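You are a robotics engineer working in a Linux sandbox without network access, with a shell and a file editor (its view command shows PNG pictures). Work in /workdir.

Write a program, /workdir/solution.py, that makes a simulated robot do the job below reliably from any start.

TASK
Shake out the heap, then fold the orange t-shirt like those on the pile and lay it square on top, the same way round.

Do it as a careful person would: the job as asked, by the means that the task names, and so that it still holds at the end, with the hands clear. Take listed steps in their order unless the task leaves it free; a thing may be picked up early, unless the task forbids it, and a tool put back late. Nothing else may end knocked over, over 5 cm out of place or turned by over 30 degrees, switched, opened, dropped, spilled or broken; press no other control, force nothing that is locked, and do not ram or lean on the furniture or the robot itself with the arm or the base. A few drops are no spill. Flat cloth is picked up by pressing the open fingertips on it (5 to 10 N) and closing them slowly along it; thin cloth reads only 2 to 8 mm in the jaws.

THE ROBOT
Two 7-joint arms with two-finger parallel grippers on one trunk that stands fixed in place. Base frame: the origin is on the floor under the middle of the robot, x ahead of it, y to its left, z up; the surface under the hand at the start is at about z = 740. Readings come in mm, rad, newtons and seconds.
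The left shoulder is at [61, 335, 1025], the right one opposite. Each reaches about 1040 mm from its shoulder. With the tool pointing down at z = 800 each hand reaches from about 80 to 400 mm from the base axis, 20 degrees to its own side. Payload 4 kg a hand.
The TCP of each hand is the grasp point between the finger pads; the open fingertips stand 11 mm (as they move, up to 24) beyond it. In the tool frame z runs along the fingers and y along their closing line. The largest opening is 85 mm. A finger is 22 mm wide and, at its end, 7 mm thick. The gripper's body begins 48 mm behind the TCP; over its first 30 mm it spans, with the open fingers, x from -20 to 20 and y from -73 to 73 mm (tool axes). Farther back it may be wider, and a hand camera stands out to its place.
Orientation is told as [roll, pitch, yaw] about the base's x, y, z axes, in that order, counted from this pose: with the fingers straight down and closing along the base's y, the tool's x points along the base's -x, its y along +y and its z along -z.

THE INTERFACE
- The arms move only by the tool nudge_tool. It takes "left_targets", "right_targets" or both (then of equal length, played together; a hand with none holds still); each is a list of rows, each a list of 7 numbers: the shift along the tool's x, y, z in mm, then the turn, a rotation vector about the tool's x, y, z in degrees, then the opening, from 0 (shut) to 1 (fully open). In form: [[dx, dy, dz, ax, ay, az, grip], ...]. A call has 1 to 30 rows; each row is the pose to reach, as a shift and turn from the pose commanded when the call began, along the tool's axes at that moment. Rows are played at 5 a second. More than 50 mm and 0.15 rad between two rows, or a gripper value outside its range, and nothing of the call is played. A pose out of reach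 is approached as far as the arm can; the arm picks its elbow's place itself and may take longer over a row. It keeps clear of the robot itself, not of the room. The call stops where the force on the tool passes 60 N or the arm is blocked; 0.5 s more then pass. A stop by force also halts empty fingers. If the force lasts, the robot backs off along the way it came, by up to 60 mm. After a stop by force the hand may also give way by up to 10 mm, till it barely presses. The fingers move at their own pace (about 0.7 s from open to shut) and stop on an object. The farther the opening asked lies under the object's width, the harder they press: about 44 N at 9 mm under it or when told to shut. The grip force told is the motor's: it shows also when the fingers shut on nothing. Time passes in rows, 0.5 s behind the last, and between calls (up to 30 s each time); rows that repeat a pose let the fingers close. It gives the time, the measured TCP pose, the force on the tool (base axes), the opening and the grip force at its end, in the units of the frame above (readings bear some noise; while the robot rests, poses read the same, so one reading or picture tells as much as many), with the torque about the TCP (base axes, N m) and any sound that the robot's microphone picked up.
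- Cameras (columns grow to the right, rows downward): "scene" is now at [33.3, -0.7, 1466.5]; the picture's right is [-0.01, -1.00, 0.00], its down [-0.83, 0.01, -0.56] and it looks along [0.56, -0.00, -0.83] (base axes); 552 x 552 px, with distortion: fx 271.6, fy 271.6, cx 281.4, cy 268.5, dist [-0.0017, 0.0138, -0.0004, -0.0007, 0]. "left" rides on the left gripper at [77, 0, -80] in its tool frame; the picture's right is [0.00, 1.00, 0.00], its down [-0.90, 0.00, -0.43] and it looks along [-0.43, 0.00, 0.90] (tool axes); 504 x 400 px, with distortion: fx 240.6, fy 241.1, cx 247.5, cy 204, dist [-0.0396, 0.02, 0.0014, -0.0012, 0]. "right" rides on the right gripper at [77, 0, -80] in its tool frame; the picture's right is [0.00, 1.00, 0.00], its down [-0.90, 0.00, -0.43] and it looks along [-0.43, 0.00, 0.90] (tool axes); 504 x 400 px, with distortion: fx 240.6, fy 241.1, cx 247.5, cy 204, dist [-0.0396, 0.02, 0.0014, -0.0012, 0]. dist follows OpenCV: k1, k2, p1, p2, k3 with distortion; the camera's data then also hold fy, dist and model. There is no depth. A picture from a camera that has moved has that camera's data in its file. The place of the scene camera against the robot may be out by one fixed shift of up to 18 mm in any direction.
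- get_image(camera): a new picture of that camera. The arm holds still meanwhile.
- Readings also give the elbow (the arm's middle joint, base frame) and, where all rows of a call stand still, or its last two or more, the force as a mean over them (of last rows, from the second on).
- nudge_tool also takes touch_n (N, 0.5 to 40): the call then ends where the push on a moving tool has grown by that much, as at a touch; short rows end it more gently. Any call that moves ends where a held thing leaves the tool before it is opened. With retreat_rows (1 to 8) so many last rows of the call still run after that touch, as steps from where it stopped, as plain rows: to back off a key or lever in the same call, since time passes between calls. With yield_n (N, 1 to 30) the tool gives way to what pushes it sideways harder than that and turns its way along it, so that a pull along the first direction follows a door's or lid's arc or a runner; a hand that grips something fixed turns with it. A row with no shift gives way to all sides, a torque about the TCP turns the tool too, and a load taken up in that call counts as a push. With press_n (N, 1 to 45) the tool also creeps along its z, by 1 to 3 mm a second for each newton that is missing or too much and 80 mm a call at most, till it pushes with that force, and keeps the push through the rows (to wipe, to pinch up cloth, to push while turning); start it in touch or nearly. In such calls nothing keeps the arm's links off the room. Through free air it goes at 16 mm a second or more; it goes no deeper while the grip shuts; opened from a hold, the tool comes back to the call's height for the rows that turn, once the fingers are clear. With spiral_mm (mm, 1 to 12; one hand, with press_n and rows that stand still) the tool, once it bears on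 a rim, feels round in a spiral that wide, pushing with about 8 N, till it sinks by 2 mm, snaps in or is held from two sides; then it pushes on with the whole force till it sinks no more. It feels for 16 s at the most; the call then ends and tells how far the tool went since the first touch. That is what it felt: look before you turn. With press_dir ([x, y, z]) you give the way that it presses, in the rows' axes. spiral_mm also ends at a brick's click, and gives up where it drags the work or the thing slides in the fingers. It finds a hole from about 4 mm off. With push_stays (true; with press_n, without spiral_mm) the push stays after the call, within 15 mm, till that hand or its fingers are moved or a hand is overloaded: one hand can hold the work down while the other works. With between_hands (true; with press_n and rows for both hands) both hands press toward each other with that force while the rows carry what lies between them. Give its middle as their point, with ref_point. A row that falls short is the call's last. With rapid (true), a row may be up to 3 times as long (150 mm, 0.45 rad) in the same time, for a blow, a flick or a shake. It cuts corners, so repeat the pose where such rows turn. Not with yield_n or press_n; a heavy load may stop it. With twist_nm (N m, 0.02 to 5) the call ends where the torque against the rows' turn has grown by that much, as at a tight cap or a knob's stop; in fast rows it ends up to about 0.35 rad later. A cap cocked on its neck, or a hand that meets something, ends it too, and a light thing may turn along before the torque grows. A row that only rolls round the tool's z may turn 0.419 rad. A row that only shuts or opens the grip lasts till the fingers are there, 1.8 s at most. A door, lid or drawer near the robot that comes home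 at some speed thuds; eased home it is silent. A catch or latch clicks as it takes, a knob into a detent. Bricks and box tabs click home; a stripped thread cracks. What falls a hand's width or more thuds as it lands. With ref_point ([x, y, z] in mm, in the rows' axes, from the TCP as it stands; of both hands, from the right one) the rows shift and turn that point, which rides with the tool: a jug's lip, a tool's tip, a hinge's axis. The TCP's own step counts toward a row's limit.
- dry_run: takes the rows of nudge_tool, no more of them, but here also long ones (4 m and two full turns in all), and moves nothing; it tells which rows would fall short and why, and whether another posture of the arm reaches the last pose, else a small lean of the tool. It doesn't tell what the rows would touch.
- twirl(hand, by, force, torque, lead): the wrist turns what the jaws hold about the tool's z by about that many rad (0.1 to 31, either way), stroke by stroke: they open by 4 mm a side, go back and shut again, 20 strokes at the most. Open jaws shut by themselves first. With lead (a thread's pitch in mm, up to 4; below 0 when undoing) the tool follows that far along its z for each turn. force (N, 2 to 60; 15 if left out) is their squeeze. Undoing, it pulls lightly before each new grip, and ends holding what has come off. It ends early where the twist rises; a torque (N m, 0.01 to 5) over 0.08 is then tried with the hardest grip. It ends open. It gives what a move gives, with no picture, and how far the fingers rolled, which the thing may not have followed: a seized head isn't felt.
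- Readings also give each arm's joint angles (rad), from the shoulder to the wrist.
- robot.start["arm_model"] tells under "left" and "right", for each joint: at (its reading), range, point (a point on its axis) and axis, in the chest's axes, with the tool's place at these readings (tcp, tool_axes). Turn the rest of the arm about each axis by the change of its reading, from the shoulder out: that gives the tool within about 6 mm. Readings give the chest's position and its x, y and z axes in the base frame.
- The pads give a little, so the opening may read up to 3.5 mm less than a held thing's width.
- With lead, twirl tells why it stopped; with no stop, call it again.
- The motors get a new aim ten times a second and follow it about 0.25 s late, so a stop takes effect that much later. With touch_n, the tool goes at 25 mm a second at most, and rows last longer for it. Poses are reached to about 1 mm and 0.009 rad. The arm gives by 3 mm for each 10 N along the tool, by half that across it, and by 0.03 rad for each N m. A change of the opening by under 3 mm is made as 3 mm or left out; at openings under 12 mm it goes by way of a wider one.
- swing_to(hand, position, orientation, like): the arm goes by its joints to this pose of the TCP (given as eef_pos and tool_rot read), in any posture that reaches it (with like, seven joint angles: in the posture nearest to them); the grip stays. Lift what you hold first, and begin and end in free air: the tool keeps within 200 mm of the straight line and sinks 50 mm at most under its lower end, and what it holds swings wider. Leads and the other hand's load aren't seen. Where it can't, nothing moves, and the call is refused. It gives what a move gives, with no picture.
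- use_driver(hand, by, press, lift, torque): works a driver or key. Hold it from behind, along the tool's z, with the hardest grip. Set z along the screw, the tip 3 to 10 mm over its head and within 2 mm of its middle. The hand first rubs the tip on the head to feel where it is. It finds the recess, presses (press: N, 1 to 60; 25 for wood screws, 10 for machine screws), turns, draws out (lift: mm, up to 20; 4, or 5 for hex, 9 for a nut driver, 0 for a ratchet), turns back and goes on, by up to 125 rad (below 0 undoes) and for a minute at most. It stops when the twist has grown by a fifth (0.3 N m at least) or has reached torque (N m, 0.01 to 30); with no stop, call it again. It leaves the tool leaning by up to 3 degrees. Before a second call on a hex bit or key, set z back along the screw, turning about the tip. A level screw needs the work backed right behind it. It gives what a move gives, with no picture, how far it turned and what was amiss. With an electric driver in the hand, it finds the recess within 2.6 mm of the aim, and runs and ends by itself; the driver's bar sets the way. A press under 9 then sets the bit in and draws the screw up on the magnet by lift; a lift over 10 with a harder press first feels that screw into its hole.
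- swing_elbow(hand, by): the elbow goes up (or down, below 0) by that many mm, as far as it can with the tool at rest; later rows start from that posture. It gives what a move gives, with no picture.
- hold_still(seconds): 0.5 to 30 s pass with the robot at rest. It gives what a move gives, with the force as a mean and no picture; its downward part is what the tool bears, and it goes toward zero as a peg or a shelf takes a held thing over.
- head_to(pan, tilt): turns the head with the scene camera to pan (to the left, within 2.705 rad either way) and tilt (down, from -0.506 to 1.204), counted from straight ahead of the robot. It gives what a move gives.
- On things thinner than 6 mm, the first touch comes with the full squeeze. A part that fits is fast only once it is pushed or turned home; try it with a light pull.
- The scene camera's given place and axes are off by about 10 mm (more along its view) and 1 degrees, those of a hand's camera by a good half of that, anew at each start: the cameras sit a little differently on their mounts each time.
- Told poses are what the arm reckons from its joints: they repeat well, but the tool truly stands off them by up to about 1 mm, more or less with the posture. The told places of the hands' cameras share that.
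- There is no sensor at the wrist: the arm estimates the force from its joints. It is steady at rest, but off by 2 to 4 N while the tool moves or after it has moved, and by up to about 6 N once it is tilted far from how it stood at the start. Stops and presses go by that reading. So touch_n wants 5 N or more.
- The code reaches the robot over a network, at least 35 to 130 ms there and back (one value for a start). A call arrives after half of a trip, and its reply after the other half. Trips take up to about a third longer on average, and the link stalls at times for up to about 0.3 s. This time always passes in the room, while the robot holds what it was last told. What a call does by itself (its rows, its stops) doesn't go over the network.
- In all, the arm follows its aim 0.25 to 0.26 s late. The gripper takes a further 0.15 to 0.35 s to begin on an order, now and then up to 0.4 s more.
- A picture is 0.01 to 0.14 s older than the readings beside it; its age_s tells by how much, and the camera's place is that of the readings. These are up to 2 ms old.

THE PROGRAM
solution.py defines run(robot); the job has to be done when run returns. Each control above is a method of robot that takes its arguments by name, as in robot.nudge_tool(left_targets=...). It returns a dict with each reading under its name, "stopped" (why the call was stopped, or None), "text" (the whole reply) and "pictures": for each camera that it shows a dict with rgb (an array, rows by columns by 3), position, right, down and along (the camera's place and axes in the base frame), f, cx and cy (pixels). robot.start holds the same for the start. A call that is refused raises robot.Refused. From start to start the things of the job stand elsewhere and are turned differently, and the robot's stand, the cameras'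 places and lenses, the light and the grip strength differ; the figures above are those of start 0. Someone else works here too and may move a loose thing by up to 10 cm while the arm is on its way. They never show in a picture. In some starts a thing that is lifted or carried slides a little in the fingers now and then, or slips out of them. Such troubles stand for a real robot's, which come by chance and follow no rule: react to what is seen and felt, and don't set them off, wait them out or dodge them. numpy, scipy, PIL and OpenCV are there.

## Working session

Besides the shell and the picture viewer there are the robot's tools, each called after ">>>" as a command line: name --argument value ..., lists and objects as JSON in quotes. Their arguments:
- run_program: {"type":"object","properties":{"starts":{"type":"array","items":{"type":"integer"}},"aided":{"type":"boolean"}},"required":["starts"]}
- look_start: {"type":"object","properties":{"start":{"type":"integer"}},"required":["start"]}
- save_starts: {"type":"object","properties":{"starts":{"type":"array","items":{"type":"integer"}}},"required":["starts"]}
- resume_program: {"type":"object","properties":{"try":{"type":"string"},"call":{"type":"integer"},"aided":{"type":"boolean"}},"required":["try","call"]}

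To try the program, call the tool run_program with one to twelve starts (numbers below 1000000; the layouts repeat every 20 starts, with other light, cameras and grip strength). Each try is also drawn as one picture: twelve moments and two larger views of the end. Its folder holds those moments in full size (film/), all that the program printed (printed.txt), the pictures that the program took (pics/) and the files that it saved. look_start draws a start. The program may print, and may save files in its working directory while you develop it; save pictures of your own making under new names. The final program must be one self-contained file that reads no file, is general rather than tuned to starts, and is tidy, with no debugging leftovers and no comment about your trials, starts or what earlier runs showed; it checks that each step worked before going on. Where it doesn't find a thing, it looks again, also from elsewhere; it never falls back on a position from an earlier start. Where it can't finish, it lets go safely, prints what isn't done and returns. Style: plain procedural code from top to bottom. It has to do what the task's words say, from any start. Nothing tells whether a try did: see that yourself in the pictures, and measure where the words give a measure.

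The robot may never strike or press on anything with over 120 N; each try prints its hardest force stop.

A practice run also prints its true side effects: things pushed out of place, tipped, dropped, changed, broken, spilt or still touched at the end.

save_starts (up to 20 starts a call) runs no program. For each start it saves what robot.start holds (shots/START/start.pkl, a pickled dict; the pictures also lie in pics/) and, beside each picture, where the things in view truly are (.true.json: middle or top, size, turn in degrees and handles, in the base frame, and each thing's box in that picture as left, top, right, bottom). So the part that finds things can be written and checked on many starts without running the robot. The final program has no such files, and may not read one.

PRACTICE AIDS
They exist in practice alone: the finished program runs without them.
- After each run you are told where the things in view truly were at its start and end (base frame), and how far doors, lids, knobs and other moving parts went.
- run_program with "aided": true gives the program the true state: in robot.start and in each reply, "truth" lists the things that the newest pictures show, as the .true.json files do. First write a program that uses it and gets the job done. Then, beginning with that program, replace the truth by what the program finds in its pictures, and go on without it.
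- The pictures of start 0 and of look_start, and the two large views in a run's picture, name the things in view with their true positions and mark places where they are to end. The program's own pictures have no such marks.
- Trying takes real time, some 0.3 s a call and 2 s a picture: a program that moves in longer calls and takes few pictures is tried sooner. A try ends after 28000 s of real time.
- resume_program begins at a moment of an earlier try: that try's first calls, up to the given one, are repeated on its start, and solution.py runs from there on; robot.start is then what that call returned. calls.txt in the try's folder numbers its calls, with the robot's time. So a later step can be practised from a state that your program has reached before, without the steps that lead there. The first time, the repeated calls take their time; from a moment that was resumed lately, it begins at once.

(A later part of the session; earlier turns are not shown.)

```bash
cd /workdir/w; cat c_eye.py
```

```text
# ---------------------------------------------------------------- cameras

def labelled(view, camera):
    return dict(view, camera=camera, opening=state["reading"].get(camera + "_opening", 0))


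def picture(camera):
    return labelled(state["robot"].get_image(camera=camera)["pictures"][camera], camera)


def placed(view, fix=None):
    """Place and axes of a view's camera, corrected for the way it sits on its mount."""
    fix = state["mount"][view["camera"]] if fix is None else fix
    axes = np.array([view["right"], view["down"], view["along"]], float)
    return view["position"] + fix[:3] @ axes, Rotation.from_rotvec(fix[3:], degrees=True).as_matrix() @ axes


def sampled(view, image, points):
    """What an image from a view shows at a grid of points in space."""
    origin, axes = placed(view)
    local = ((points - origin) @ axes.T).astype(np.float32)
    x, y = np.moveaxis(local[..., :2] / np.maximum(local[..., 2:], 1e-3), -1, 0).clip(-1.7, 1.7)
    k1, k2, p1, p2, k3 = map(float, view["dist"])
    r2 = x * x + y * y
    scale = 1 + r2 * (k1 + r2 * (k2 + r2 * k3))
    columns = view["f"] * (x * scale + 2 * p1 * x * y + p2 * (r2 + 2 * x * x)) + view["cx"]
    rows = view["fy"] * (y * scale + 2 * p2 * x * y + p1 * (r2 + 2 * y * y)) + view["cy"]
    return cv2.remap(image, np.float32(columns), np.float32(rows), cv2.INTER_LINEAR)


def map_xy(cells):
    """Table coordinates of (column, row) cells of the map."""
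    return MAP_CORNER + CELL * np.asarray(cells, float)


def from_above(view, image, level):
    """An image from a view as a map of the table at a level: columns run along x, rows along y."""
    cells = np.stack(np.meshgrid(np.arange(MAP_SIZE[0]), np.arange(MAP_SIZE[1])), -1)
    return sampled(view, image, np.dstack([map_xy(cells), np.full(cells.shape[:2], level)]))


def unhidden(view):
    """The part of a picture that the camera's own gripper cannot hide."""
    free = np.ones(view["rgb"].shape[:2], np.uint8)
    if view["camera"] in HANDS:
        half = 0.12 + 0.0046 * view["opening"]
        outline = np.array([[-half, 0.06], [half, 0.06], [half + 0.1, 0.28], [half + 0.24, 0.28], [1.2, 0.72], [1.2, 1.2]])
        outline = np.vstack([outline, outline[:1:-1] * [-1, 1]])
        cv2.fillPoly(free, [np.int32(outline * view["f"] + [view["cx"], view["cy"]])], 0)
    return free


def orange(view):
    return cv2.inRange(cv2.cvtColor(view["rgb"], cv2.COLOR_RGB2HSV), (2, 125, 30), (13, 255, 255)) // 255


def teal(view):
    return cv2.inRange(cv2.cvtColor(view["rgb"], cv2.COLOR_RGB2HSV), (68, 70, 32), (100, 255, 255)) // 255


def largest_patch(mask):
    """The largest patch of a mask with its holes filled, and how many cells the holes had."""
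    count, labels, stats, _ = cv2.connectedComponentsWithStats(cv2.morphologyEx(np.uint8(mask), cv2.MORPH_OPEN, np.ones((3, 3))))
    if count < 2 or stats[1:, cv2.CC_STAT_AREA].max() < 300:
        raise Trouble("the cloth is not in view")
    patch = labels == 1 + stats[1:, cv2.CC_STAT_AREA].argmax()
    filled = binary_fill_holes(patch)
    return filled, cv2.morphologyEx(np.uint8(filled & ~patch), cv2.MORPH_OPEN, np.ones((4, 4))).sum()


def cloth_on_table(views, colour=orange, level=TABLE + 4, agreement=0.5):
    """The points that a cloth covers, and whether its print shows."""
    seen = votes = 0
    for view in views:
        weight = np.float32(unhidden(view)) * (3 if view["camera"] in HANDS else 1)
        seen = seen + from_above(view, weight, level)
        votes = votes + from_above(view, weight * colour(view), level)
    patch, holes = largest_patch(votes > agreement * seen + 1e-3)
    return map_xy(np.argwhere(patch)[:, ::-1]), holes * CELL ** 2 > 3000


def cloth_in_air(x, top):
    """The shirt as it hangs at x: the y and the depth below a height of its points, and whether its print shows."""
    view = picture("scene")
    ys, depths = np.meshgrid(np.arange(-600, 600, CELL), np.arange(-60, top - TABLE + 60, CELL))
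    mask = sampled(view, orange(view), np.dstack([np.full(ys.shape, x), ys, top - depths]))
    patch, _ = largest_patch(mask)
    chest = (abs(ys) < 110) & (depths > 50) & (depths < depths[patch].max() - 100)
    return np.c_[ys[patch], depths[patch]], (chest & (mask == 0)).sum() * CELL ** 2 > 2500


def landmarks(views):
    """Spots on and near the table that several views show, as rays in each camera's own axes."""
    level, half, search = TABLE + 30, 11, 22
    maps, usable = [], []
    for view in views:
        maps.append(cv2.GaussianBlur(from_above(view, cv2.cvtColor(view["rgb"], cv2.COLOR_RGB2GRAY), level), (0, 0), 1.2))
        still = unhidden(view) & (1 - cv2.dilate(orange(view), np.ones((5, 5))))
        usable.append(cv2.erode(from_above(view, still, level), np.ones((2 * half + 1,) * 2), borderValue=0))
        usable[-1][:, int((750 - MAP_CORNER[0]) / CELL):] = 0
    padded = [np.pad(image, half + search) for image in maps]
    tracks = []
    for first in [index for index, view in enumerate(views) if view["camera"] in HANDS]:
        corners = cv2.goodFeaturesToTrack(maps[first], 40, 0.02, 12, mask=usable[first], blockSize=11)
        for column, row in [] if corners is None else np.int32(corners[:, 0]):
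            patch = padded[first][row + search:, column + search:][:2 * half + 1, :2 * half + 1]
            track = np.zeros((len(views), 3))
            for index, view in enumerate(views):
                window = padded[index][row:, column:][:2 * (half + search) + 1, :2 * (half + search) + 1]
                score = cv2.matchTemplate(window, patch, cv2.TM_CCOEFF_NORMED)
                _, best, _, (x, y) = cv2.minMaxLoc(score)
                cell = np.array([column + x - search, row + y - search])
                if best < 0.88 or min(x, y) == 0 or max(x, y) == 2 * search or (cell < 0).any() or (cell >= MAP_SIZE).any():
                    continue
                peak = [(line[0] - line[2]) / (2 * (line[0] + line[2]) - 4 * line[1] - 1e-9)
                        for line in (score[y, x - 1:x + 2], score[y - 1:y + 2, x])]
                if usable[index][cell[1], cell[0]] and cv2.circle(score, (x, y), 7, 0, -1).max() < best - 0.06:
                    origin, axes = placed(view)
                    track[index] = axes @ unit(np.r_[map_xy(cell + peak), level] - origin)
            if track.any(axis=1).sum() >= 3:
                tracks.append(track)
    return np.reshape(tracks, (-1, len(views), 3))


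def meeting_points(views, tracks, mount):
    """Where the rays of each landmark meet, and by how much each of them misses that point."""
    origins, axes = map(np.array, zip(*[placed(view, mount[view["camera"]]) for view in views]))
    rays = np.einsum("tvi,vij->tvj", tracks, axes)
    across = tracks.any(axis=2)[..., None, None] * np.eye(3) - rays[..., None] * rays[..., None, :]
    points = np.linalg.solve(across.sum(axis=1), np.einsum("tvij,vj->ti", across, origins)[..., None])[..., 0]
    return points, np.einsum("tvij,tvj->tvi", across, points[:, None] - origins)


def calibrate(views):
    """Find how the cameras sit on their mounts, so that all views agree; returns the landmarks."""
    spread = np.array([[3.5] * 3 + [0.35] * 3] * 2 + [[9] * 3 + [0.6] * 3])

    def mount(scaled):
        return dict(zip(CAMERAS, scaled.reshape(3, 6) * spread))

    def misfit(scaled):
        return np.r_[meeting_points(views, tracks, mount(scaled))[1].ravel(), 1.5 * scaled]

    tracks, guess = landmarks(views), np.zeros(18)
    for limit in (35, 8, 4, 2.5):
        points, misses = meeting_points(views, tracks, mount(guess))
        tracks = tracks[(np.linalg.norm(misses, axis=2) < limit).all(axis=1) & (abs(points[:, 2] - TABLE - 40) < 80)]
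        guess = least_squares(misfit, guess, loss="soft_l1", max_nfev=12).x
    state["mount"] = mount(guess)
    return meeting_points(views, tracks, state["mount"])[0]


# ---------------------------------------------------------------- shapes

def local(points, origin, angle):
    """Coordinates along and to the left of a line."""
    return ((points - origin) @ np.array([heading(angle), heading(angle + 90)]).T).T


def placed_on(origin, angle, along, across):
    return origin + along * heading(angle) + across * heading(angle + 90)


def slices(points, origin, angle, start, stop):
    """Cuts across a line, every 20 mm: their places along it and their right and left ends."""
    along, across = local(points, origin, angle)
    cuts = [(place, across[abs(along - place) < 4]) for place in np.arange(start, stop, 20)]
    cuts = [(place, cut.min(), cut.max()) for place, cut in cuts if len(cut)]
    if len(cuts) < 3:
        raise Trouble("the cloth is too short")
    return np.array(cuts).T


def fitted(origin, angle, along, across):
    """The straight line through points that are given against another line."""
    slope, offset = np.polyfit(along, across, 1)
    return placed_on(origin, angle, 0, offset), angle + np.degrees(np.arctan(slope))


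def rectangle(points, angle):
    """Middle, direction, length and width of a cloth with straight sides that lies about along an angle."""
    middle = points.mean(axis=0)
    for _ in range(3):
        along, _ = local(points, middle, angle)
        places, right, left = slices(points, middle, angle, along.min() + 70, along.max() - 60)
        middle, angle = fitted(middle, angle, places, (right + left) / 2)
    along, _ = local(points, middle, angle)
    return placed_on(middle, angle, (along.min() + along.max()) / 2, 0), angle, np.ptp(along), np.median(left - right)


def extremity(points, direction):
    """A spot just inside the cloth where it reaches farthest in a direction."""
    tip = points[np.argmax(points @ direction)]
    return points[np.linalg.norm(points - tip, axis=1) < 32].mean(axis=0)


def find_hem(points):
    """The direction in which the cloth ends in a square edge as wide as the shirt, and that edge's corners."""
    sparse, depth = points[::7], 160
    best, found = 0.87, None
    for angle in range(-180, 180, 2):
        along, across = local(sparse, 0, angle)
        band = across[along > along.max() - depth]
        fill = len(band) * 7 * CELL ** 2 / (depth * np.ptp(band) + 1)
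        if abs(np.ptp(band) - SHIRT_WIDTH + 10) < 50 and fill > best:
            best, found = fill, angle
    if found is None:
        return None
    along, across = local(points, 0, found)
    band = along > along.max() - depth
    return found, [points[band][np.argmax((along + side * across)[band])] for side in (1, -1)]


def lies_flat(points, hem):
    """The shirt's middle line, from the hem, if it lies spread out with the hem at the far side."""
    angle, corners = hem
    origin = np.mean(corners, axis=0)
    if abs(angle) > 15:
        return None
    places, right, left = slices(points, origin, angle, -320, -50)
    origin, angle = fitted(origin, angle, places, (right + left) / 2)
    along, across = local(points, origin, angle)
    shoulders = [along[abs(across - side * 135) < 10].min() for side in (1, -1)]
    if min(left - right) < SHIRT_WIDTH - 35 or np.ptp(along) < SHIRT_LENGTH - 30 or max(shoulders) > along.min() + 60:
        return None
    return origin, angle
```

```bash
cd /workdir/w; cat d_open.py
```

```text
# ---------------------------------------------------------------- looking round

def wake_up(robot):
    """Bring the arms into their working posture, calibrate the cameras and find the pile."""
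    state.update(robot=robot, reading=robot.start, pose={}, held=[], mount={camera: np.zeros(6) for camera in CAMERAS})
    for hand in HANDS:
        state["pose"][hand] = np.r_[measured(hand), 1]
    views = [labelled(robot.start["pictures"][hand], hand) for hand in HANDS]
    robot.head_to(pan=0, tilt=0.78)
    swing(LEFT, pose_at(LEFT, [430, 400, 1220], 0))
    swing(RIGHT, pose_at(RIGHT, [430, -300, 1220], 0))
    for left, right, yaw in ((400, 100, 0), (-120, -420, 0), (470, -470, 90)):
        move({hand: pose_at(hand, [420, y, 1220], -SIDE[hand] * yaw, 0) for hand, y in zip(HANDS, (left, right))}, rest=1)
        views += [picture(hand) for hand in HANDS]
    views.append(picture("scene"))
    marks = calibrate(views)
    pile, _ = cloth_on_table(views[-2:], teal, TABLE + 38)
    on_pile = marks[np.linalg.norm(marks[:, :2] - pile.mean(axis=0), axis=1) < 110, 2]
    state["pile top"] = np.median(on_pile) if len(on_pile) > 2 else TABLE + 38
    state["pile"] = rectangle(pile, 0)
    state["lane"] = np.clip(pile[:, 1].max() + 300, 68, 85)


def look_at_pile():
    """Pictures of the pile from right above it."""
    middle = state["pile"][0]
    move({LEFT: [shifted(LEFT, (0, 0, 60)), pose_at(LEFT, [450, 200, 1150], 0)],
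          RIGHT: [shifted(RIGHT, (0, 0, 60)), pose_at(RIGHT, [middle[0] - 30, middle[1], 1300], 0, 0, (15, 0))]}, rest=1)
    return [picture(RIGHT)]


def survey():
    """Pictures of the table's middle, with the empty hands raised."""
    move({hand: [shifted(hand, (0, 0, 30)), shifted(hand, (0, 0, 90)),
                 pose_at(hand, [480, state["lane"] + SIDE[hand] * 150, 1280], 0, 0, (25, 0))] for hand in HANDS}, 600, rest=1)
    for hand in HANDS:
        unwind(hand)
    return [picture(camera) for camera in CAMERAS]


def level_at(point):
    """The height of what the cloth lies on at a point."""
    middle, angle, length, width = state["pile"]
    along, across = local(point, middle, angle)
    return state["pile top"] if abs(along) < length / 2 + 30 and abs(across) < width / 2 + 30 else TABLE


# ---------------------------------------------------------------- shaking out

def shake(hands, stroke):
    move({hand: [shifted(hand, np.multiply(stroke, share)) for share in (1, 1, 0, 0, 1, 1, 0)] for hand in hands}, 720, rest=4)


def take_heap(views):
    """Pinch the lying shirt where it sticks out farthest."""
    points, _ = cloth_on_table(views, agreement=0.9)
    free = points[(abs(points[:, 1] - state["lane"]) < 240) & (abs(points[:, 0] - 540) < 270)]
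    if len(free) < 500:
        free = points
    outward = free - points.mean(axis=0)
    direction = unit(outward[np.argmax(np.linalg.norm(outward, axis=1))])
    spot = extremity(free, direction) - 8 * direction
    hand = LEFT if spot[1] > 0 else RIGHT
    yaw = np.clip(azimuth(hand, spot), -45, 45)
    move({OTHER[hand]: pose_at(OTHER[hand], [430, -SIDE[hand] * 380, 1150], 0)})
    pinch({hand: pinch_pose(hand, [*spot, level_at(spot) + 16], yaw, 0.6)}, {hand: -direction})


def take_end(hand, direction):
    """Pinch the end of the shirt that trails on the table below the hand's camera."""
    points, _ = cloth_on_table([picture(hand)], level=TABLE + 8)
    spot = extremity(points, direction)
    pinch({hand: pinch_pose(hand, [*spot, level_at(spot) + 12], 0, 0.5)}, {hand: points.mean(axis=0) - spot})


def take_lowest(holder):
    """Shake the shirt from one hand, trail its lowest end over the table and pinch that with the other."""
    hand, side = OTHER[holder], -SIDE[holder]
    x, y, top = 480, state["lane"] + side * 90, 1540
    park = pose_at(hand, [430, y + side * 300, 1150], 0, 0.5)
    move({holder: [shifted(holder, (0, 0, 80)), tips_at(holder, [x, y - side * 100, max(1250, tips(holder)[2])], 0),
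                   tips_at(holder, [x, y, top], 0)],
          hand: [shifted(hand, (0, 0, 80)), park, park]}, 600)
    shake([holder], (0, 0, -110))
    unwind(hand)
    length = cloth_in_air(x, top)[0][:, 1].max()
    laid = np.clip(length - 150, 80, 260)
    move({holder: [tips_at(holder, [x, y, TABLE + length + 30]),
                   tips_at(holder, [x, y - side * (laid + 90), max(TABLE + length - laid, TABLE + 100)])],
          hand: [park, pose_at(hand, [x - 60, y + side * 40, 1200], 0, 0, (8, 0))]}, 380, rest=1)
    take_end(hand, [0, side])


def hold_up():
    """Stretch and shake the shirt between both hands; returns its outline and whether its print shows."""
    x, top, apart = 660, 1410, 0.98 * span()
    move(joined({hand: [shifted(hand, (0, 0, 40))] for hand in HANDS}, abreast([[x, 0, top]], apart)))
    play(abreast([[x, 0, top]], min(apart + 330, 790)), 100, touch_n=7)
    if len(state["held"]) < 2:
        raise Trouble("the shirt slipped out of the fingers")
    move(abreast([[x, 0, top]], span() - 8))
    shake(HANDS, (-100, 0, 0))
    return cloth_in_air(x, top)


def take_apex(hand, depth, y):
    """Trail the hanging flap over the table; one hand lets go and pinches the flap's tip."""
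    laid = min(260, depth - 140)
    move(abreast([[680, 0, TABLE + depth + 30], [610 - laid, 0, TABLE + depth - laid]], span() - 30), 340)
    let_go([hand], 0.6)
    move({hand: [shifted(hand, (0, 0, 100)), pose_at(hand, [570, y, 1200], 0, 0, (10, 0))]}, rest=1)
    take_end(hand, [1, 0])


def lay_towards(depth, y):
    """Lay the hanging shirt down with its lower edge at the far side of the table."""
    apart = span() - 10
    middle = min(state["lane"] - 30 - y, 380 - apart / 2)
    move(abreast([[720, middle, TABLE + depth + 40]], apart), 300, rest=2)
    move(joined(abreast([[400, middle, TABLE + depth - 270]], apart), abreast([[310, middle, TABLE + 80]], min(apart, 520))), 300)
    let_go(HANDS)


def take_hem(hem):
    """Pinch both corners of the hem. If it lies along x, the left hand takes the far one."""
    angle, corners = hem
    inward = unit(corners[0] - corners[1])
    spots = [corner - 20 * heading(angle) - side * 20 * inward for side, corner in zip((1, -1), corners)]
    yaw = wrap(bearing(inward) - 90 + 20, 180) - 20
    spots.sort(key=lambda spot: -spot @ heading(yaw + 90))
    pinch({hand: pinch_pose(hand, [*spot, level_at(spot) + 10], yaw, 0.5) for hand, spot in zip(HANDS, spots)},
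          {hand: -SIDE[hand] * heading(yaw + 90) for hand in HANDS})


def lay_sideways(depth, offset):
    """Turn the hanging shirt a quarter round and lay it down with its lower edge towards the pile."""
    apart, y = min(span() - 10, 660), state["lane"] - 190
    x = np.clip(550 + offset, 560, 590)
    move(joined(abreast([[620, y + 60, TABLE + depth + 70]], apart, 45), abreast([[x, y, TABLE + depth + 50]], apart, 90)), 400, rest=2)
    move(joined(abreast([[x, y + 260, TABLE + depth - 220]], min(apart, 600), 90), abreast([[x - 20, y + 330, TABLE + 90]], 460, 90)), 300)
    let_go(HANDS)


def lay_away():
    """Lay the shirt, held by its hem, on its front with the collar towards the robot."""
    apart, y, length = span(), state["lane"], SHIRT_LENGTH - 15
    move(abreast([[225, y, TABLE + length + 35]], apart), 350, rest=4)
    move(abreast([[325, y, TABLE + length - 55], [770, y, TABLE + 120], [860, y, TABLE + 12]], apart), 240)
    unpinch(inwards(), 0.45) if UNPINCH else let_go(HANDS, 0.4)
    move({hand: [shifted(hand, (0, 0, 40)), shifted(hand, (-40, -SIDE[hand] * 50, 110))] for hand in HANDS}, 240)


def regrip():
    """Judge from the way the shirt hangs between both hands what to take next."""
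    if span() < 250:
        return let_go(state["held"][:1], 0.6)
    outline, printed = hold_up()
    apex = y, depth = outline[outline[:, 1].argmax()]
    bottom = outline[outline[:, 1] > depth - 90, 0]
    body = outline[abs(outline[:, 1] - min(330, depth)) < 60, 0]
    hollow = {hand: max(np.linalg.norm(outline - point, axis=1).min()
                        for point in np.linspace([SIDE[hand] * span() / 2, 0], apex, 9)[2:-2]) for hand in HANDS}
    upright = abs(np.ptp(body) - SHIRT_WIDTH - 10) < 65
    by_hem = upright and span() < 540 and depth > 550 and np.ptp(bottom) > 330
    by_sleeves = upright and span() >= 540 and depth > 460 and np.ptp(bottom) > 400
    pointed = depth > 410 and np.ptp(bottom) < 360
    if by_hem and not printed:
        lay_away()
    elif by_sleeves:
        (lay_towards if printed else lay_sideways)(depth, (bottom.min() + bottom.max()) / 2)
    elif pointed and np.ptp(body) > 560:
        take_apex(RIGHT if y > 0 else LEFT, depth, y)
    elif pointed and span() > 640 and max(hollow.values()) > 45:
        take_apex(max(HANDS, key=hollow.get), depth, y)
    else:
        let_go(state["held"][:1], 0.6)


def open_out():
    """Regrip the shirt until it lies flat on its front; returns its points and its middle line."""
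    hem_tries = 0
    for _ in range(40):
        try:
            if len(state["held"]) == 2:
                regrip()
            elif state["held"]:
                take_lowest(state["held"][0])
            else:
                views = survey()
                points, printed = cloth_on_table(views)
                hem = find_hem(points)
                line = hem and not printed and lies_flat(points, hem)
                if line:
                    return points, line
                hem_tries = hem_tries + 1 if hem and not printed and hem_tries < 4 else 0
                take_hem(hem) if hem_tries else take_heap(views)
        except Trouble as trouble:
            print("While shaking out:", trouble)
            free = [hand for hand in HANDS if hand not in state["held"]]
            if free:
                let_go(free)
    raise Trouble("the shirt would not open out")
```

```bash
cd /workdir/w; cat e_fold.py keys.py v1.py dev.py; cat pl.py
```

```text
# ---------------------------------------------------------------- folding

def fold_side(far, points, origin, angle):
    """Turn one side of the shirt over about a line. The far hand takes the hem, the other the sleeve."""
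    near, side = OTHER[far], SIDE[far]
    along, outward = heading(angle), side * heading(angle + 90)
    corner = points[np.argmax(points @ (along + outward))]
    hem = corner - 22 * along
    hem += outward * (((points[abs((points - hem) @ along) < 8] - hem) @ outward).max() - 16)
    upper = points[(points - corner) @ along < -0.5 * SHIRT_LENGTH]
    spots = {far: hem, near: extremity(upper, outward - 0.45 * along)}
    poses = {far: pinch_pose(far, [*spots[far], TABLE + 10], angle, 0.5, 28),
             near: pinch_pose(near, [*spots[near], TABLE + 14], angle + side * 90, 0.5, 26)}
    move({far: poses[far] + [0, 0, 170, 0, 0, 0, 0], near: poses[near] + [*(-150 * outward), 170, 0, 0, 0, 0]})
    pinch(poses, {far: -outward, near: along})
    ways = {}
    for hand, height in ((far, 18), (near, 28)):
        start = tips(hand)[:2]
        reach = (start - origin) @ outward - FOLD_ALLOWANCE[hand == far]
        pull = 4 * along * (1 if hand == far else -1)
        ways[hand] = [tips_at(hand, [*(start + pull + reach * (np.cos(turn) - 1) * outward),
                                     TABLE + 6 + (height - 6) * turn / np.pi + 0.8 * reach * np.sin(turn)], lean=poses[hand][3:5])
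                      for turn in np.radians([40, 80, 120, 155, 180])]
    move(ways, 200)
    let_go(HANDS, 0.3)
    move({hand: [shifted(hand, [*(-FOLD_SWEEP * outward), 12]), shifted(hand, [*(-FOLD_SWEEP * outward), 90])] for hand in HANDS}, 240)


def folded_edge(points, origin, angle, side):
    """The line of a folded edge, which must be straight."""
    along, _ = local(points, origin, angle)
    places, *edges = slices(points, origin, angle, along.min() + 60, along.max() - 20)
    edge = edges[side > 0]
    if np.ptp(edge - np.polyval(np.polyfit(places, edge, 1), places)) > STRAIGHT:
        raise Trouble("a side fold is crooked")
    return fitted(origin, angle, places, edge)


def fold_sides(points, line):
    """Fold both sides in to the width of the pile; returns the points of the strip."""
    width = state["pile"][3] + 2
    origin, angle = line
    fold_side(LEFT, points, placed_on(origin, angle, 0, width / 2), angle)
    points, _ = cloth_on_table(survey(), level=TABLE + 6)
    origin, angle = folded_edge(points, origin, angle, 1)
    fold_side(RIGHT, points, placed_on(origin, angle, 0, -width), angle)
    points, _ = cloth_on_table(survey(), level=TABLE + 8)
    folded_edge(points, origin, angle, -1)
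    return points


def fold_across(points):
    """Turn the hem over onto the back, so that the packet is as long as the pile."""
    middle, angle, length, width = rectangle(points, 0)
    along, across = local(points, middle, angle)
    end = 1 if MODE == "G" else -1
    crease = -length / 2 + state["pile"][2] + 10 + end * BEND
    poses = {}
    for hand in HANDS:
        side = SIDE[hand]
        last = end * ((end * along[abs(across - side * (width / 2 - 40)) < 15]).max() - (22 if end > 0 else 55))
        edge = (side * across[abs(along - last) < 8]).max()
        poses[hand] = pinch_pose(hand, [*placed_on(middle, angle, last, side * (edge - (24 if end > 0 else 30))), TABLE + 16], angle, 0.5)
    move({hand: pose + [0, 0, 170, 0, 0, 0, 0] for hand, pose in poses.items()})
    pinch(poses, {hand: -SIDE[hand] * heading(angle + 90) for hand in HANDS})
    ways = {}
    for hand in HANDS:
        start = tips(hand)[:2]
        reach = local(start, middle, angle)[0] - crease
        ways[hand] = [tips_at(hand, [*placed_on(start, angle, reach * (np.cos(turn) - 1), SIDE[hand] * 2),
                                     TABLE + 8 + 27 * turn / np.pi + 0.7 * abs(reach) * np.sin(turn)])
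                      for turn in np.radians([30, 60, 90, 120, 150, 180])]
    move(ways, 220)
    let_go(HANDS, 0.3)
    move({hand: [shifted(hand, [*(-15 * end * heading(angle)), 12]), shifted(hand, [*(-15 * end * heading(angle)), 90])] for hand in HANDS}, 240)
    return cloth_on_table(survey(), level=TABLE + 14)[0]


def take_crease(points):
    """Pinch the packet at both ends of its crease and lift it; returns where the fingers hold it and its length."""
    middle, angle, length, width = rectangle(points, 0)
    along, across = local(points, middle, angle)
    end = 1 if MODE == "G" else -1
    poses, anchors = {}, {}
    for hand in HANDS:
        side = SIDE[hand]
        y = side * (width / 2 - 36)
        edge = (end * along[abs(across - y) < 12]).max()
        if GRIP == "across":
            spot = placed_on(middle, angle, end * (edge - 18), side * (width / 2 - 26))
            poses[hand] = pinch_pose(hand, [*spot, TABLE + 18], angle, 0.55)
            anchors[hand] = -side * heading(angle + 90)
        else:
            spot = placed_on(middle, angle, end * (edge - (15 if GRIP == "edge" else 32)), y)
            lean = -end * (8 if GRIP == "edge" else 0) * heading(angle) + {LEFT: -22, RIGHT: 0}[hand] * heading(angle + 90)
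            poses[hand] = tips_at(hand, [*spot, TABLE + (12 if GRIP == "edge" else 18)], angle - side * 90, 0.6, lean)
            anchors[hand] = -end * heading(angle)
    move({hand: pose + [0, SIDE[hand] * 30, 170, 0, 0, 0, 0] for hand, pose in poses.items()})
    pinch(poses, anchors)
    dev("pinched")
    grips = {hand: np.subtract(local(tips(hand)[:2], middle, angle), [end * length / 2, 0]) * [-end, 1] for hand in HANDS}
    yaws = {hand: state["pose"][hand][5] - angle for hand in HANDS}
    below = length - np.mean([grips[hand][0] for hand in HANDS])
    move({hand: [shifted(hand, [*(-end * back * heading(angle)), up]) for back, up in
                 ((0, 50), (30, 190), (60, below + state["pile top"] - TABLE + 50))] for hand in HANDS}, 240, rest=2)
    return grips, yaws, length


def stack(points):
    """Carry the packet by its crease and lay it on the pile, collar first."""
    state["pile"] = middle, angle, _, _ = rectangle(cloth_on_table(look_at_pile(), teal, state["pile top"])[0], state["pile"][1])
    grips, yaws, length = take_crease(points)
    dev("strip hangs")
    inset = np.mean([grips[hand][0] for hand in HANDS])
    below, last = length - inset, inset - length / 2
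    leans = {LEFT: (0, -30), RIGHT: (0, -np.clip((-460 - middle[1]) / 4, 0, 20))}

    def way(stops):
        return {hand: [tips_at(hand, [*placed_on(middle, angle, along, grips[hand][1] + SIDE[hand] * 2), state["pile top"] + height],
                               angle + yaws[hand], lean=leans[hand]) for along, height in stops] for hand in HANDS}

    move(way([(length / 2 + 5, below + 40)]), 220, rest=5)
    dev("over pile")
    move(way([(length / 2 - 15, below - 15), (last + 60, 65), (last + 12, 32), (last, 22)]), 160)
    dev("top laid")
    if MODE == "F":
        unpinch(inwards() if GRIP == "across" else {hand: heading(angle) for hand in HANDS}, 0.55)
        sweep = 0 * heading(angle)
    else:
        let_go(HANDS, 0.3)
        sweep = -30 * heading(angle)
    dev("released")
    move({hand: [shifted(hand, [*sweep, 2]), shifted(hand, [*sweep, 45]), shifted(hand, (70, 0, 110))] for hand in HANDS}, 150)
    state["pats"] = way([(last, 80), (last, 30)])


def faults():
    """What is wrong with the shirt on the pile."""
    middle, angle, length, width = state["pile"]
    points, printed = cloth_on_table(look_at_pile(), level=state["pile top"] + 14)
    along, across = local(points, middle, angle)
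    overhang = np.array([along.max(), -along.min(), across.max(), -across.min()]) - np.repeat([length, width], 2) / 2
    dev(f"overhang {overhang} fill {len(points) * CELL ** 2 / (np.ptp(along) * np.ptp(across)):.2f} printed {printed}")
    found = []
    if not printed:
        found.append("its front is not on top")
    if abs(overhang).max() > 25 or max(abs(overhang[:2].sum()), abs(overhang[2:].sum())) > 25:
        found.append("it does not match the edges of the pile")
    return found


def run(robot):
    wake_up(robot)
    for _ in range(ROUNDS):
        try:
            stack(fold_across(fold_sides(*open_out())))
            amiss = faults()
            dev("pat")
        except Trouble as trouble:
            amiss = [str(trouble)]
            let_go(HANDS)
        if not amiss:
            print("The shirt is folded and lies on the pile.")
            return
        print("Not done:", "; ".join(amiss))

KEYS = {(449, 102): 0, (441, 132): 1, (436, 145): 2, (452, 84): 3, (408, 213): 4, (446, 112): 5, (430, 162): 6, (432, 156): 7, (506, 199): 8, (444, 118): 9, (448, 102): 10, (447, 110): 11, (438, 140): 12, (426, 174): 13, (434, 152): 14, (453, 84): 15, (437, 144): 16, (427, 168): 17, (428, 166): 18, (440, 134): 19}

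TRACED = "wake_up calibrate look_at_pile survey shake take_heap take_end take_lowest hold_up take_apex lay_towards take_hem lay_sideways lay_away fold_side folded_edge fold_across take_crease stack faults pinch unpinch let_go find_hem lies_flat rectangle cloth_on_table"
TIME_CAP, ROUNDS, STRAIGHT = 300, 1, 60
FOLD_ALLOWANCE, FOLD_SWEEP, BEND = (10, 10), 15, 10
def dev(what):
    log("  DEV", what)
    for c in {"pinched": HANDS, "strip hangs": ["scene"], "over pile": ["scene"] * 2, "top laid": CAMERAS, "released": HANDS}.get(what, []):
        picture(c)
    if what == "pat":
        p = {h: [np.r_[q[:6], 0] for q in state["pats"][h]] for h in HANDS}
        move({h: [p[h][0] + [90, 0, 120, 0, 0, 0, 0]] + p[h] for h in HANDS})
        rub({h: heading(0) for h in HANDS}, 0)
        move({h: [shifted(h, (0, 0, 50)), shifted(h, (70, 0, 110))] for h in HANDS}, 200)
        faults()
    if what.startswith("overhang"):
        print(what)
        c = state["pile"][0]
        move({LEFT: pose_at(LEFT, [c[0], c[1] + 380, 960], -90, 0, (0, -55)), RIGHT: pose_at(RIGHT, [c[0] - 60, c[1], 1150], 0, 0, (12, 0))})
        for c in CAMERAS: picture(c)
def vary(robot):
    global GRIP, MODE, UNPINCH
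    k = KEYS.get(tuple(np.round(robot.start["left_eef_pos"][:2]).astype(int)), 0)
    MODE, GRIP = {0: "G edge", 1: "G across", 2: "F edge", 3: "F across", 4: "G edge", 5: "G on", 6: "F on", 7: "F edge", 8: "G edge", 10: "G across", 11: "F across", 19: "G edge"}.get(k, "G edge").split()
    UNPINCH = k % 2 == 0
    print("variant", k, MODE, GRIP, UNPINCH); log("variant", k, MODE, GRIP, UNPINCH)

# ---------------------------------------------------------------- DEV
import time, json, sys, traceback
np.set_printoptions(precision=1, suppress=True, linewidth=200, threshold=24)
LOG = open("log.txt", "w")
STACK = []
def log(*a):
    print(*a, file=LOG, flush=True)
class TimeUp(BaseException):
    pass

class Spy:
    def __init__(self, robot):
        self.r = robot; self.start = robot.start; self.Refused = robot.Refused; self.n = 0; self.t0 = time.time(); self.t = 0
    def __getattr__(self, name):
        def call(**kw):
            if self.t > TIME_CAP and name != "get_image":
                raise TimeUp
            r = getattr(self.r, name)(**kw)
            self.n += 1; self.t = r.get("time_s") or self.t
            who = STACK[::-1][:2]
            s = f"#{self.n} [{self.t}|{time.time()-self.t0:.0f}] {'<'.join(who)}"
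            if name == "get_image":
                s += " shot " + kw["camera"]
                p = r["pictures"][kw["camera"]]
                cv2.imwrite(f"c{self.n:03d}_{kw['camera']}.png", p["rgb"][..., ::-1])
                json.dump({k: (np.asarray(v).tolist()) for k, v in p.items() if k != "rgb"} | {"who": STACK, "t": self.t, "tips": {h: tips(h).tolist() for h in HANDS}, "opening": {h: state["reading"][h + "_opening"] for h in HANDS}, "truth": r.get("truth"), "mount": {c: state["mount"][c].tolist() for c in CAMERAS}}, open(f"c{self.n:03d}_{kw['camera']}.json", "w"))
                for t in r.get("truth") or []:
                    state.setdefault("truth", {})[t["name"]] = t
                    if "orange" in t["name"] and "own_corners" in t:
                        s += f" own {np.array(t['own_corners'], int).tolist()} neck {t['neck']} open {t['lies_open']} top {t['top_z']}"
            elif "left_eef_pos" in r:
                state["reading"] = r
                for h in HANDS:
                    if name != "nudge_tool" or h + "_targets" in kw:
                        s += f" |{h[0]} {measured(h).round().astype(int).tolist()} F{np.round(r[h+'_contact_force']).astype(int).tolist()} o{r[h+'_opening']} g{r[h+'_grasp_force']:.0f}"
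                if name == "nudge_tool": s += f" rows {len(kw.get('left_targets') or kw.get('right_targets'))}"
                else: s += " " + name
                s += " J" + " ".join(str(np.round(r[h + "_joint angles"][:3], 1).tolist()).replace(" ", "") for h in HANDS)
                if r["right_elbow"][1] < -520: s += f" ELBOW {r['right_elbow']}"
                extra = [l[:190] for l in r["text"].split("\n") if not l.startswith(("left_", "right_", "chest", "head", "time", "left j", "right j", "truth", "stops so", "hardest"))]
                if extra: s += f"\n      !! {extra} J {r['left_joint angles']} {r['right_joint angles']}"
            log(s)
            return r
        return call

def brief(v):
    if isinstance(v, np.ndarray) and v.size > 24: return f"<{len(v)} pts {v.min(0)}..{v.max(0)}>"
    if isinstance(v, dict): return "{" + ", ".join(f"{k}: {brief(x)}" for k, x in v.items()) + "}" if "rgb" not in v else "view"
    if isinstance(v, (tuple, list)): return "(" + ", ".join(brief(x) for x in v) + ")"
    if isinstance(v, (float, np.floating)): return f"{v:.1f}"
    return str(v)

def traced(f):
    def g(*a, **k):
        STACK.append(f.__name__)
        try:
            if f.__name__ in ARGS: log(f"  > {f.__name__}{brief(a)}")
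            r = f(*a, **k)
            if r is not None and f.__name__ not in ("survey", "look_at_pile"): log(f"  < {f.__name__} = {brief(r)}" + (f" span {span():.0f}" if f.__name__ == "hold_up" else ""))
            return r
        except Trouble as e:
            if not getattr(e, "seen", 0): e.seen = 1; log(f"  TROUBLE in {f.__name__}: {e}")
            raise
        finally:
            STACK.pop()
    return g
ARGS = "take_apex lay_towards fold_side take_hem take_lowest pinch".split()
for _n in TRACED.split():
    globals()[_n] = traced(globals()[_n])

_run = run
def run(robot):
    vary(robot)
    try:
        _run(Spy(robot))
    except TimeUp:
        print("TIME CAP")
    except Exception:
        traceback.print_exc(file=LOG); print(traceback.format_exc()[-600:])
    log("mount", state["mount"], "pile", brief(state.get("pile")), state.get("pile top"), "truth", state.get("truth", {}).get("folded teal t-shirt"))
import sys; sys.path.insert(0,'/workdir/w')
from tl import *
g=lib('a_head.py','b_arm.py','c_eye.py')
globals().update({k:v for k,v in g.items() if not k.startswith('__')})
np.set_printoptions(precision=1,suppress=True,linewidth=200)
R='/workdir/runs/'
def pics(run,k):
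    out=[]
    for f in sorted(glob.glob(R+f'{run}_start{k}/c*.png')):
        j=json.load(open(f[:-4]+'.json')); out.append((f,j))
    return out
def V(f):
    v=view(f); state['mount']={c:np.array(x) for c,x in v['mount'].items()}; return v
def top(f,level,box,scale=1.0,label=None):
    "rectified picture of box (x0,x1,y0,y1) at scale px/mm"
    v=V(f); x0,x1,y0,y1=box
    ys,xs=np.meshgrid(np.arange(y1,y0,-1/scale),np.arange(x1,x0,-1/scale))
    im=sampled(v,v['rgb'],np.dstack([xs,ys,np.full(xs.shape,float(level))])).copy()
    cv2.putText(im,label or f.split('/')[-2][4:]+' '+f.split('/')[-1][:-4],(3,12),0,0.42,(255,255,0),1)
    return im
def P(xy,box,scale): return (int((box[3]-xy[1])*scale),int((box[1]-xy[0])*scale))
def truth(j,name='orange'):
    return next((t for t in j['truth'] or [] if name in t['name']),None)
def starts(run): return sorted(int(d.split('start')[-1]) for d in glob.glob(R+f'{run}_start*'))
```

```bash
cd /workdir/w; nproc; cat tl.py | head -60; for k in 4 8 19; do ls ../runs/009_start$k/ | tr '\n' ' ' | cut -c1-1500; echo; done; ls ../runs/009_start4/film
```

```text
2
import numpy as np,cv2,json,glob,os,sys,time,pickle
G={}
def lib(*files):
    exec(''.join(open('/workdir/w/'+f).read() for f in files),G); G['state']['mount']={c:np.zeros(6) for c in G['CAMERAS']}; return G
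def view(path,opening=None):
    p=json.load(open(path[:-4]+'.json')); p['rgb']=cv2.imread(path)[...,::-1].copy()
    for k in ('position','right','down','along','dist'): p[k]=np.array(p[k],float)
    p['camera']=path[:-4].split('_')[-1]
    o=p.get('opening')
    p['opening']=opening if opening is not None else o.get(p['camera'],0) if isinstance(o,dict) else 85 if o is None else o
    return p
def show(m):
    "map -> picture with x up, y left"
    return np.ascontiguousarray(np.swapaxes(m,0,1)[::-1,::-1])
def px(xy):
    c=(np.asarray(xy[:2],float)-G['MAP_CORNER'])/G['CELL']; return (int(round(G['MAP_SIZE'][1]-1-c[1])),int(round(G['MAP_SIZE'][0]-1-c[0])))
def save(path,im): cv2.imwrite(path,im[...,::-1] if im.ndim==3 else im)
def sheet(ims,cols,scale=1):
    ims=list(ims)
    while len(ims)%cols: ims.append(ims[0]*0)
    a=np.vstack([np.hstack(ims[i:i+cols]) for i in range(0,len(ims),cols)])
    return cv2.resize(a,None,fx=scale,fy=scale,interpolation=cv2.INTER_AREA) if scale!=1 else a
c005_left.json c005_left.png c006_right.json c006_right.png c008_left.json c008_left.png c009_right.json c009_right.png c011_left.json c011_left.png c012_right.json c012_right.png c013_scene.json c013_scene.png c015_left.json c015_left.png c016_right.json c016_right.png c017_scene.json c017_scene.png c023_scene.json c023_scene.png c025_left.json c025_left.png c032_scene.json c032_scene.png c036_left.json c036_left.png c043_scene.json c043_scene.png c049_left.json c049_left.png c050_right.json c050_right.png c051_scene.json c051_scene.png c058_scene.json c058_scene.png c064_left.json c064_left.png c065_right.json c065_right.png c066_scene.json c066_scene.png c074_left.json c074_left.png c075_right.json c075_right.png c076_scene.json c076_scene.png c084_left.json c084_left.png c085_right.json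 c085_right.png c086_scene.json c086_scene.png c094_left.json c094_left.png c095_right.json c095_right.png c096_scene.json c096_scene.png c098_right.json c098_right.png c102_left.json c102_left.png c103_right.json c103_right.png c105_scene.json c105_scene.png c107_scene.json c107_scene.png c108_scene.json c108_scene.png c110_left.json c110_left.png c111_right.json c111_right.png c112_scene.json c112_scene.png c114_left.json c114_left.png c115_right.json c115_right.png c118_right.json c118_right.png c120_left.json c120_left.png c121_right.json c121_right.png c122_scene.json c122_scene.png c128_right.json c128_right.png c130_left.json c130_left.png c131_right.json c131_right.png c132_scene.js

c005_left.json c005_left.png c006_right.json c006_right.png c008_left.json c008_left.png c009_right.json c009_right.png c011_left.json c011_left.png c012_right.json c012_right.png c013_scene.json c013_scene.png c015_left.json c015_left.png c016_right.json c016_right.png c017_scene.json c017_scene.png c023_scene.json c023_scene.png c025_right.json c025_right.png c032_scene.json c032_scene.png c036_right.json c036_right.png c043_scene.json c043_scene.png c048_left.json c048_left.png c049_right.json c049_right.png c050_scene.json c050_scene.png c057_scene.json c057_scene.png c065_left.json c065_left.png c066_right.json c066_right.png c067_scene.json c067_scene.png c075_left.json c075_left.png c076_right.json c076_right.png c077_scene.json c077_scene.png c085_left.json c085_left.png c086_right.json c086_right.png c087_scene.json c087_scene.png c095_left.json c095_left.png c096_right.json c096_right.png c097_scene.json c097_scene.png c099_right.json c099_right.png c103_left.json c103_left.png c104_right.json c104_right.png c106_scene.json c106_scene.png c108_scene.json c108_scene.png c109_scene.json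 c109_scene.png c111_left.json c111_left.png c112_right.json c112_right.png c113_scene.json c113_scene.png c115_left.json c115_left.png c116_right.json c116_right.png c119_right.json c119_right.png c121_left.json c121_left.png c122_right.json c122_right.png c123_scene.json c123_scene.png c128_right.json c128_right.png c130_left.json c130_left.png c131_right.json c131_right.png c132_scen

c005_left.json c005_left.png c006_right.json c006_right.png c008_left.json c008_left.png c009_right.json c009_right.png c011_left.json c011_left.png c012_right.json c012_right.png c013_scene.json c013_scene.png c015_left.json c015_left.png c016_right.json c016_right.png c017_scene.json c017_scene.png c023_scene.json c023_scene.png c025_right.json c025_right.png c032_scene.json c032_scene.png c036_right.json c036_right.png c043_scene.json c043_scene.png c049_left.json c049_left.png c050_right.json c050_right.png c051_scene.json c051_scene.png c058_scene.json c058_scene.png c065_left.json c065_left.png c066_right.json c066_right.png c067_scene.json c067_scene.png c075_left.json c075_left.png c076_right.json c076_right.png c077_scene.json c077_scene.png c085_left.json c085_left.png c086_right.json c086_right.png c087_scene.json c087_scene.png c095_left.json c095_left.png c096_right.json c096_right.png c097_scene.json c097_scene.png c099_right.json c099_right.png c103_left.json c103_left.png c104_right.json c104_right.png c106_scene.json c106_scene.png c108_scene.json c108_scene.png c109_scene.json c109_scene.png c111_left.json c111_left.png c112_right.json c112_right.png c113_scene.json c113_scene.png c115_left.json c115_left.png c116_right.json c116_right.png c119_right.json c119_right.png c121_left.json c121_left.png c122_right.json c122_right.png c123_scene.json c123_scene.png c128_right.json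 c128_right.png c130_left.json c130_left.png c131_right.json c131_right.png c132_scen

00_0s.png
01_28s.png
02_41s.png
03_66s.png
04_90s.png
05_108s.png
06_124s.png
07_148s.png
08_174s.png
09_206s.png
10_215s.png
11_242s.png
```

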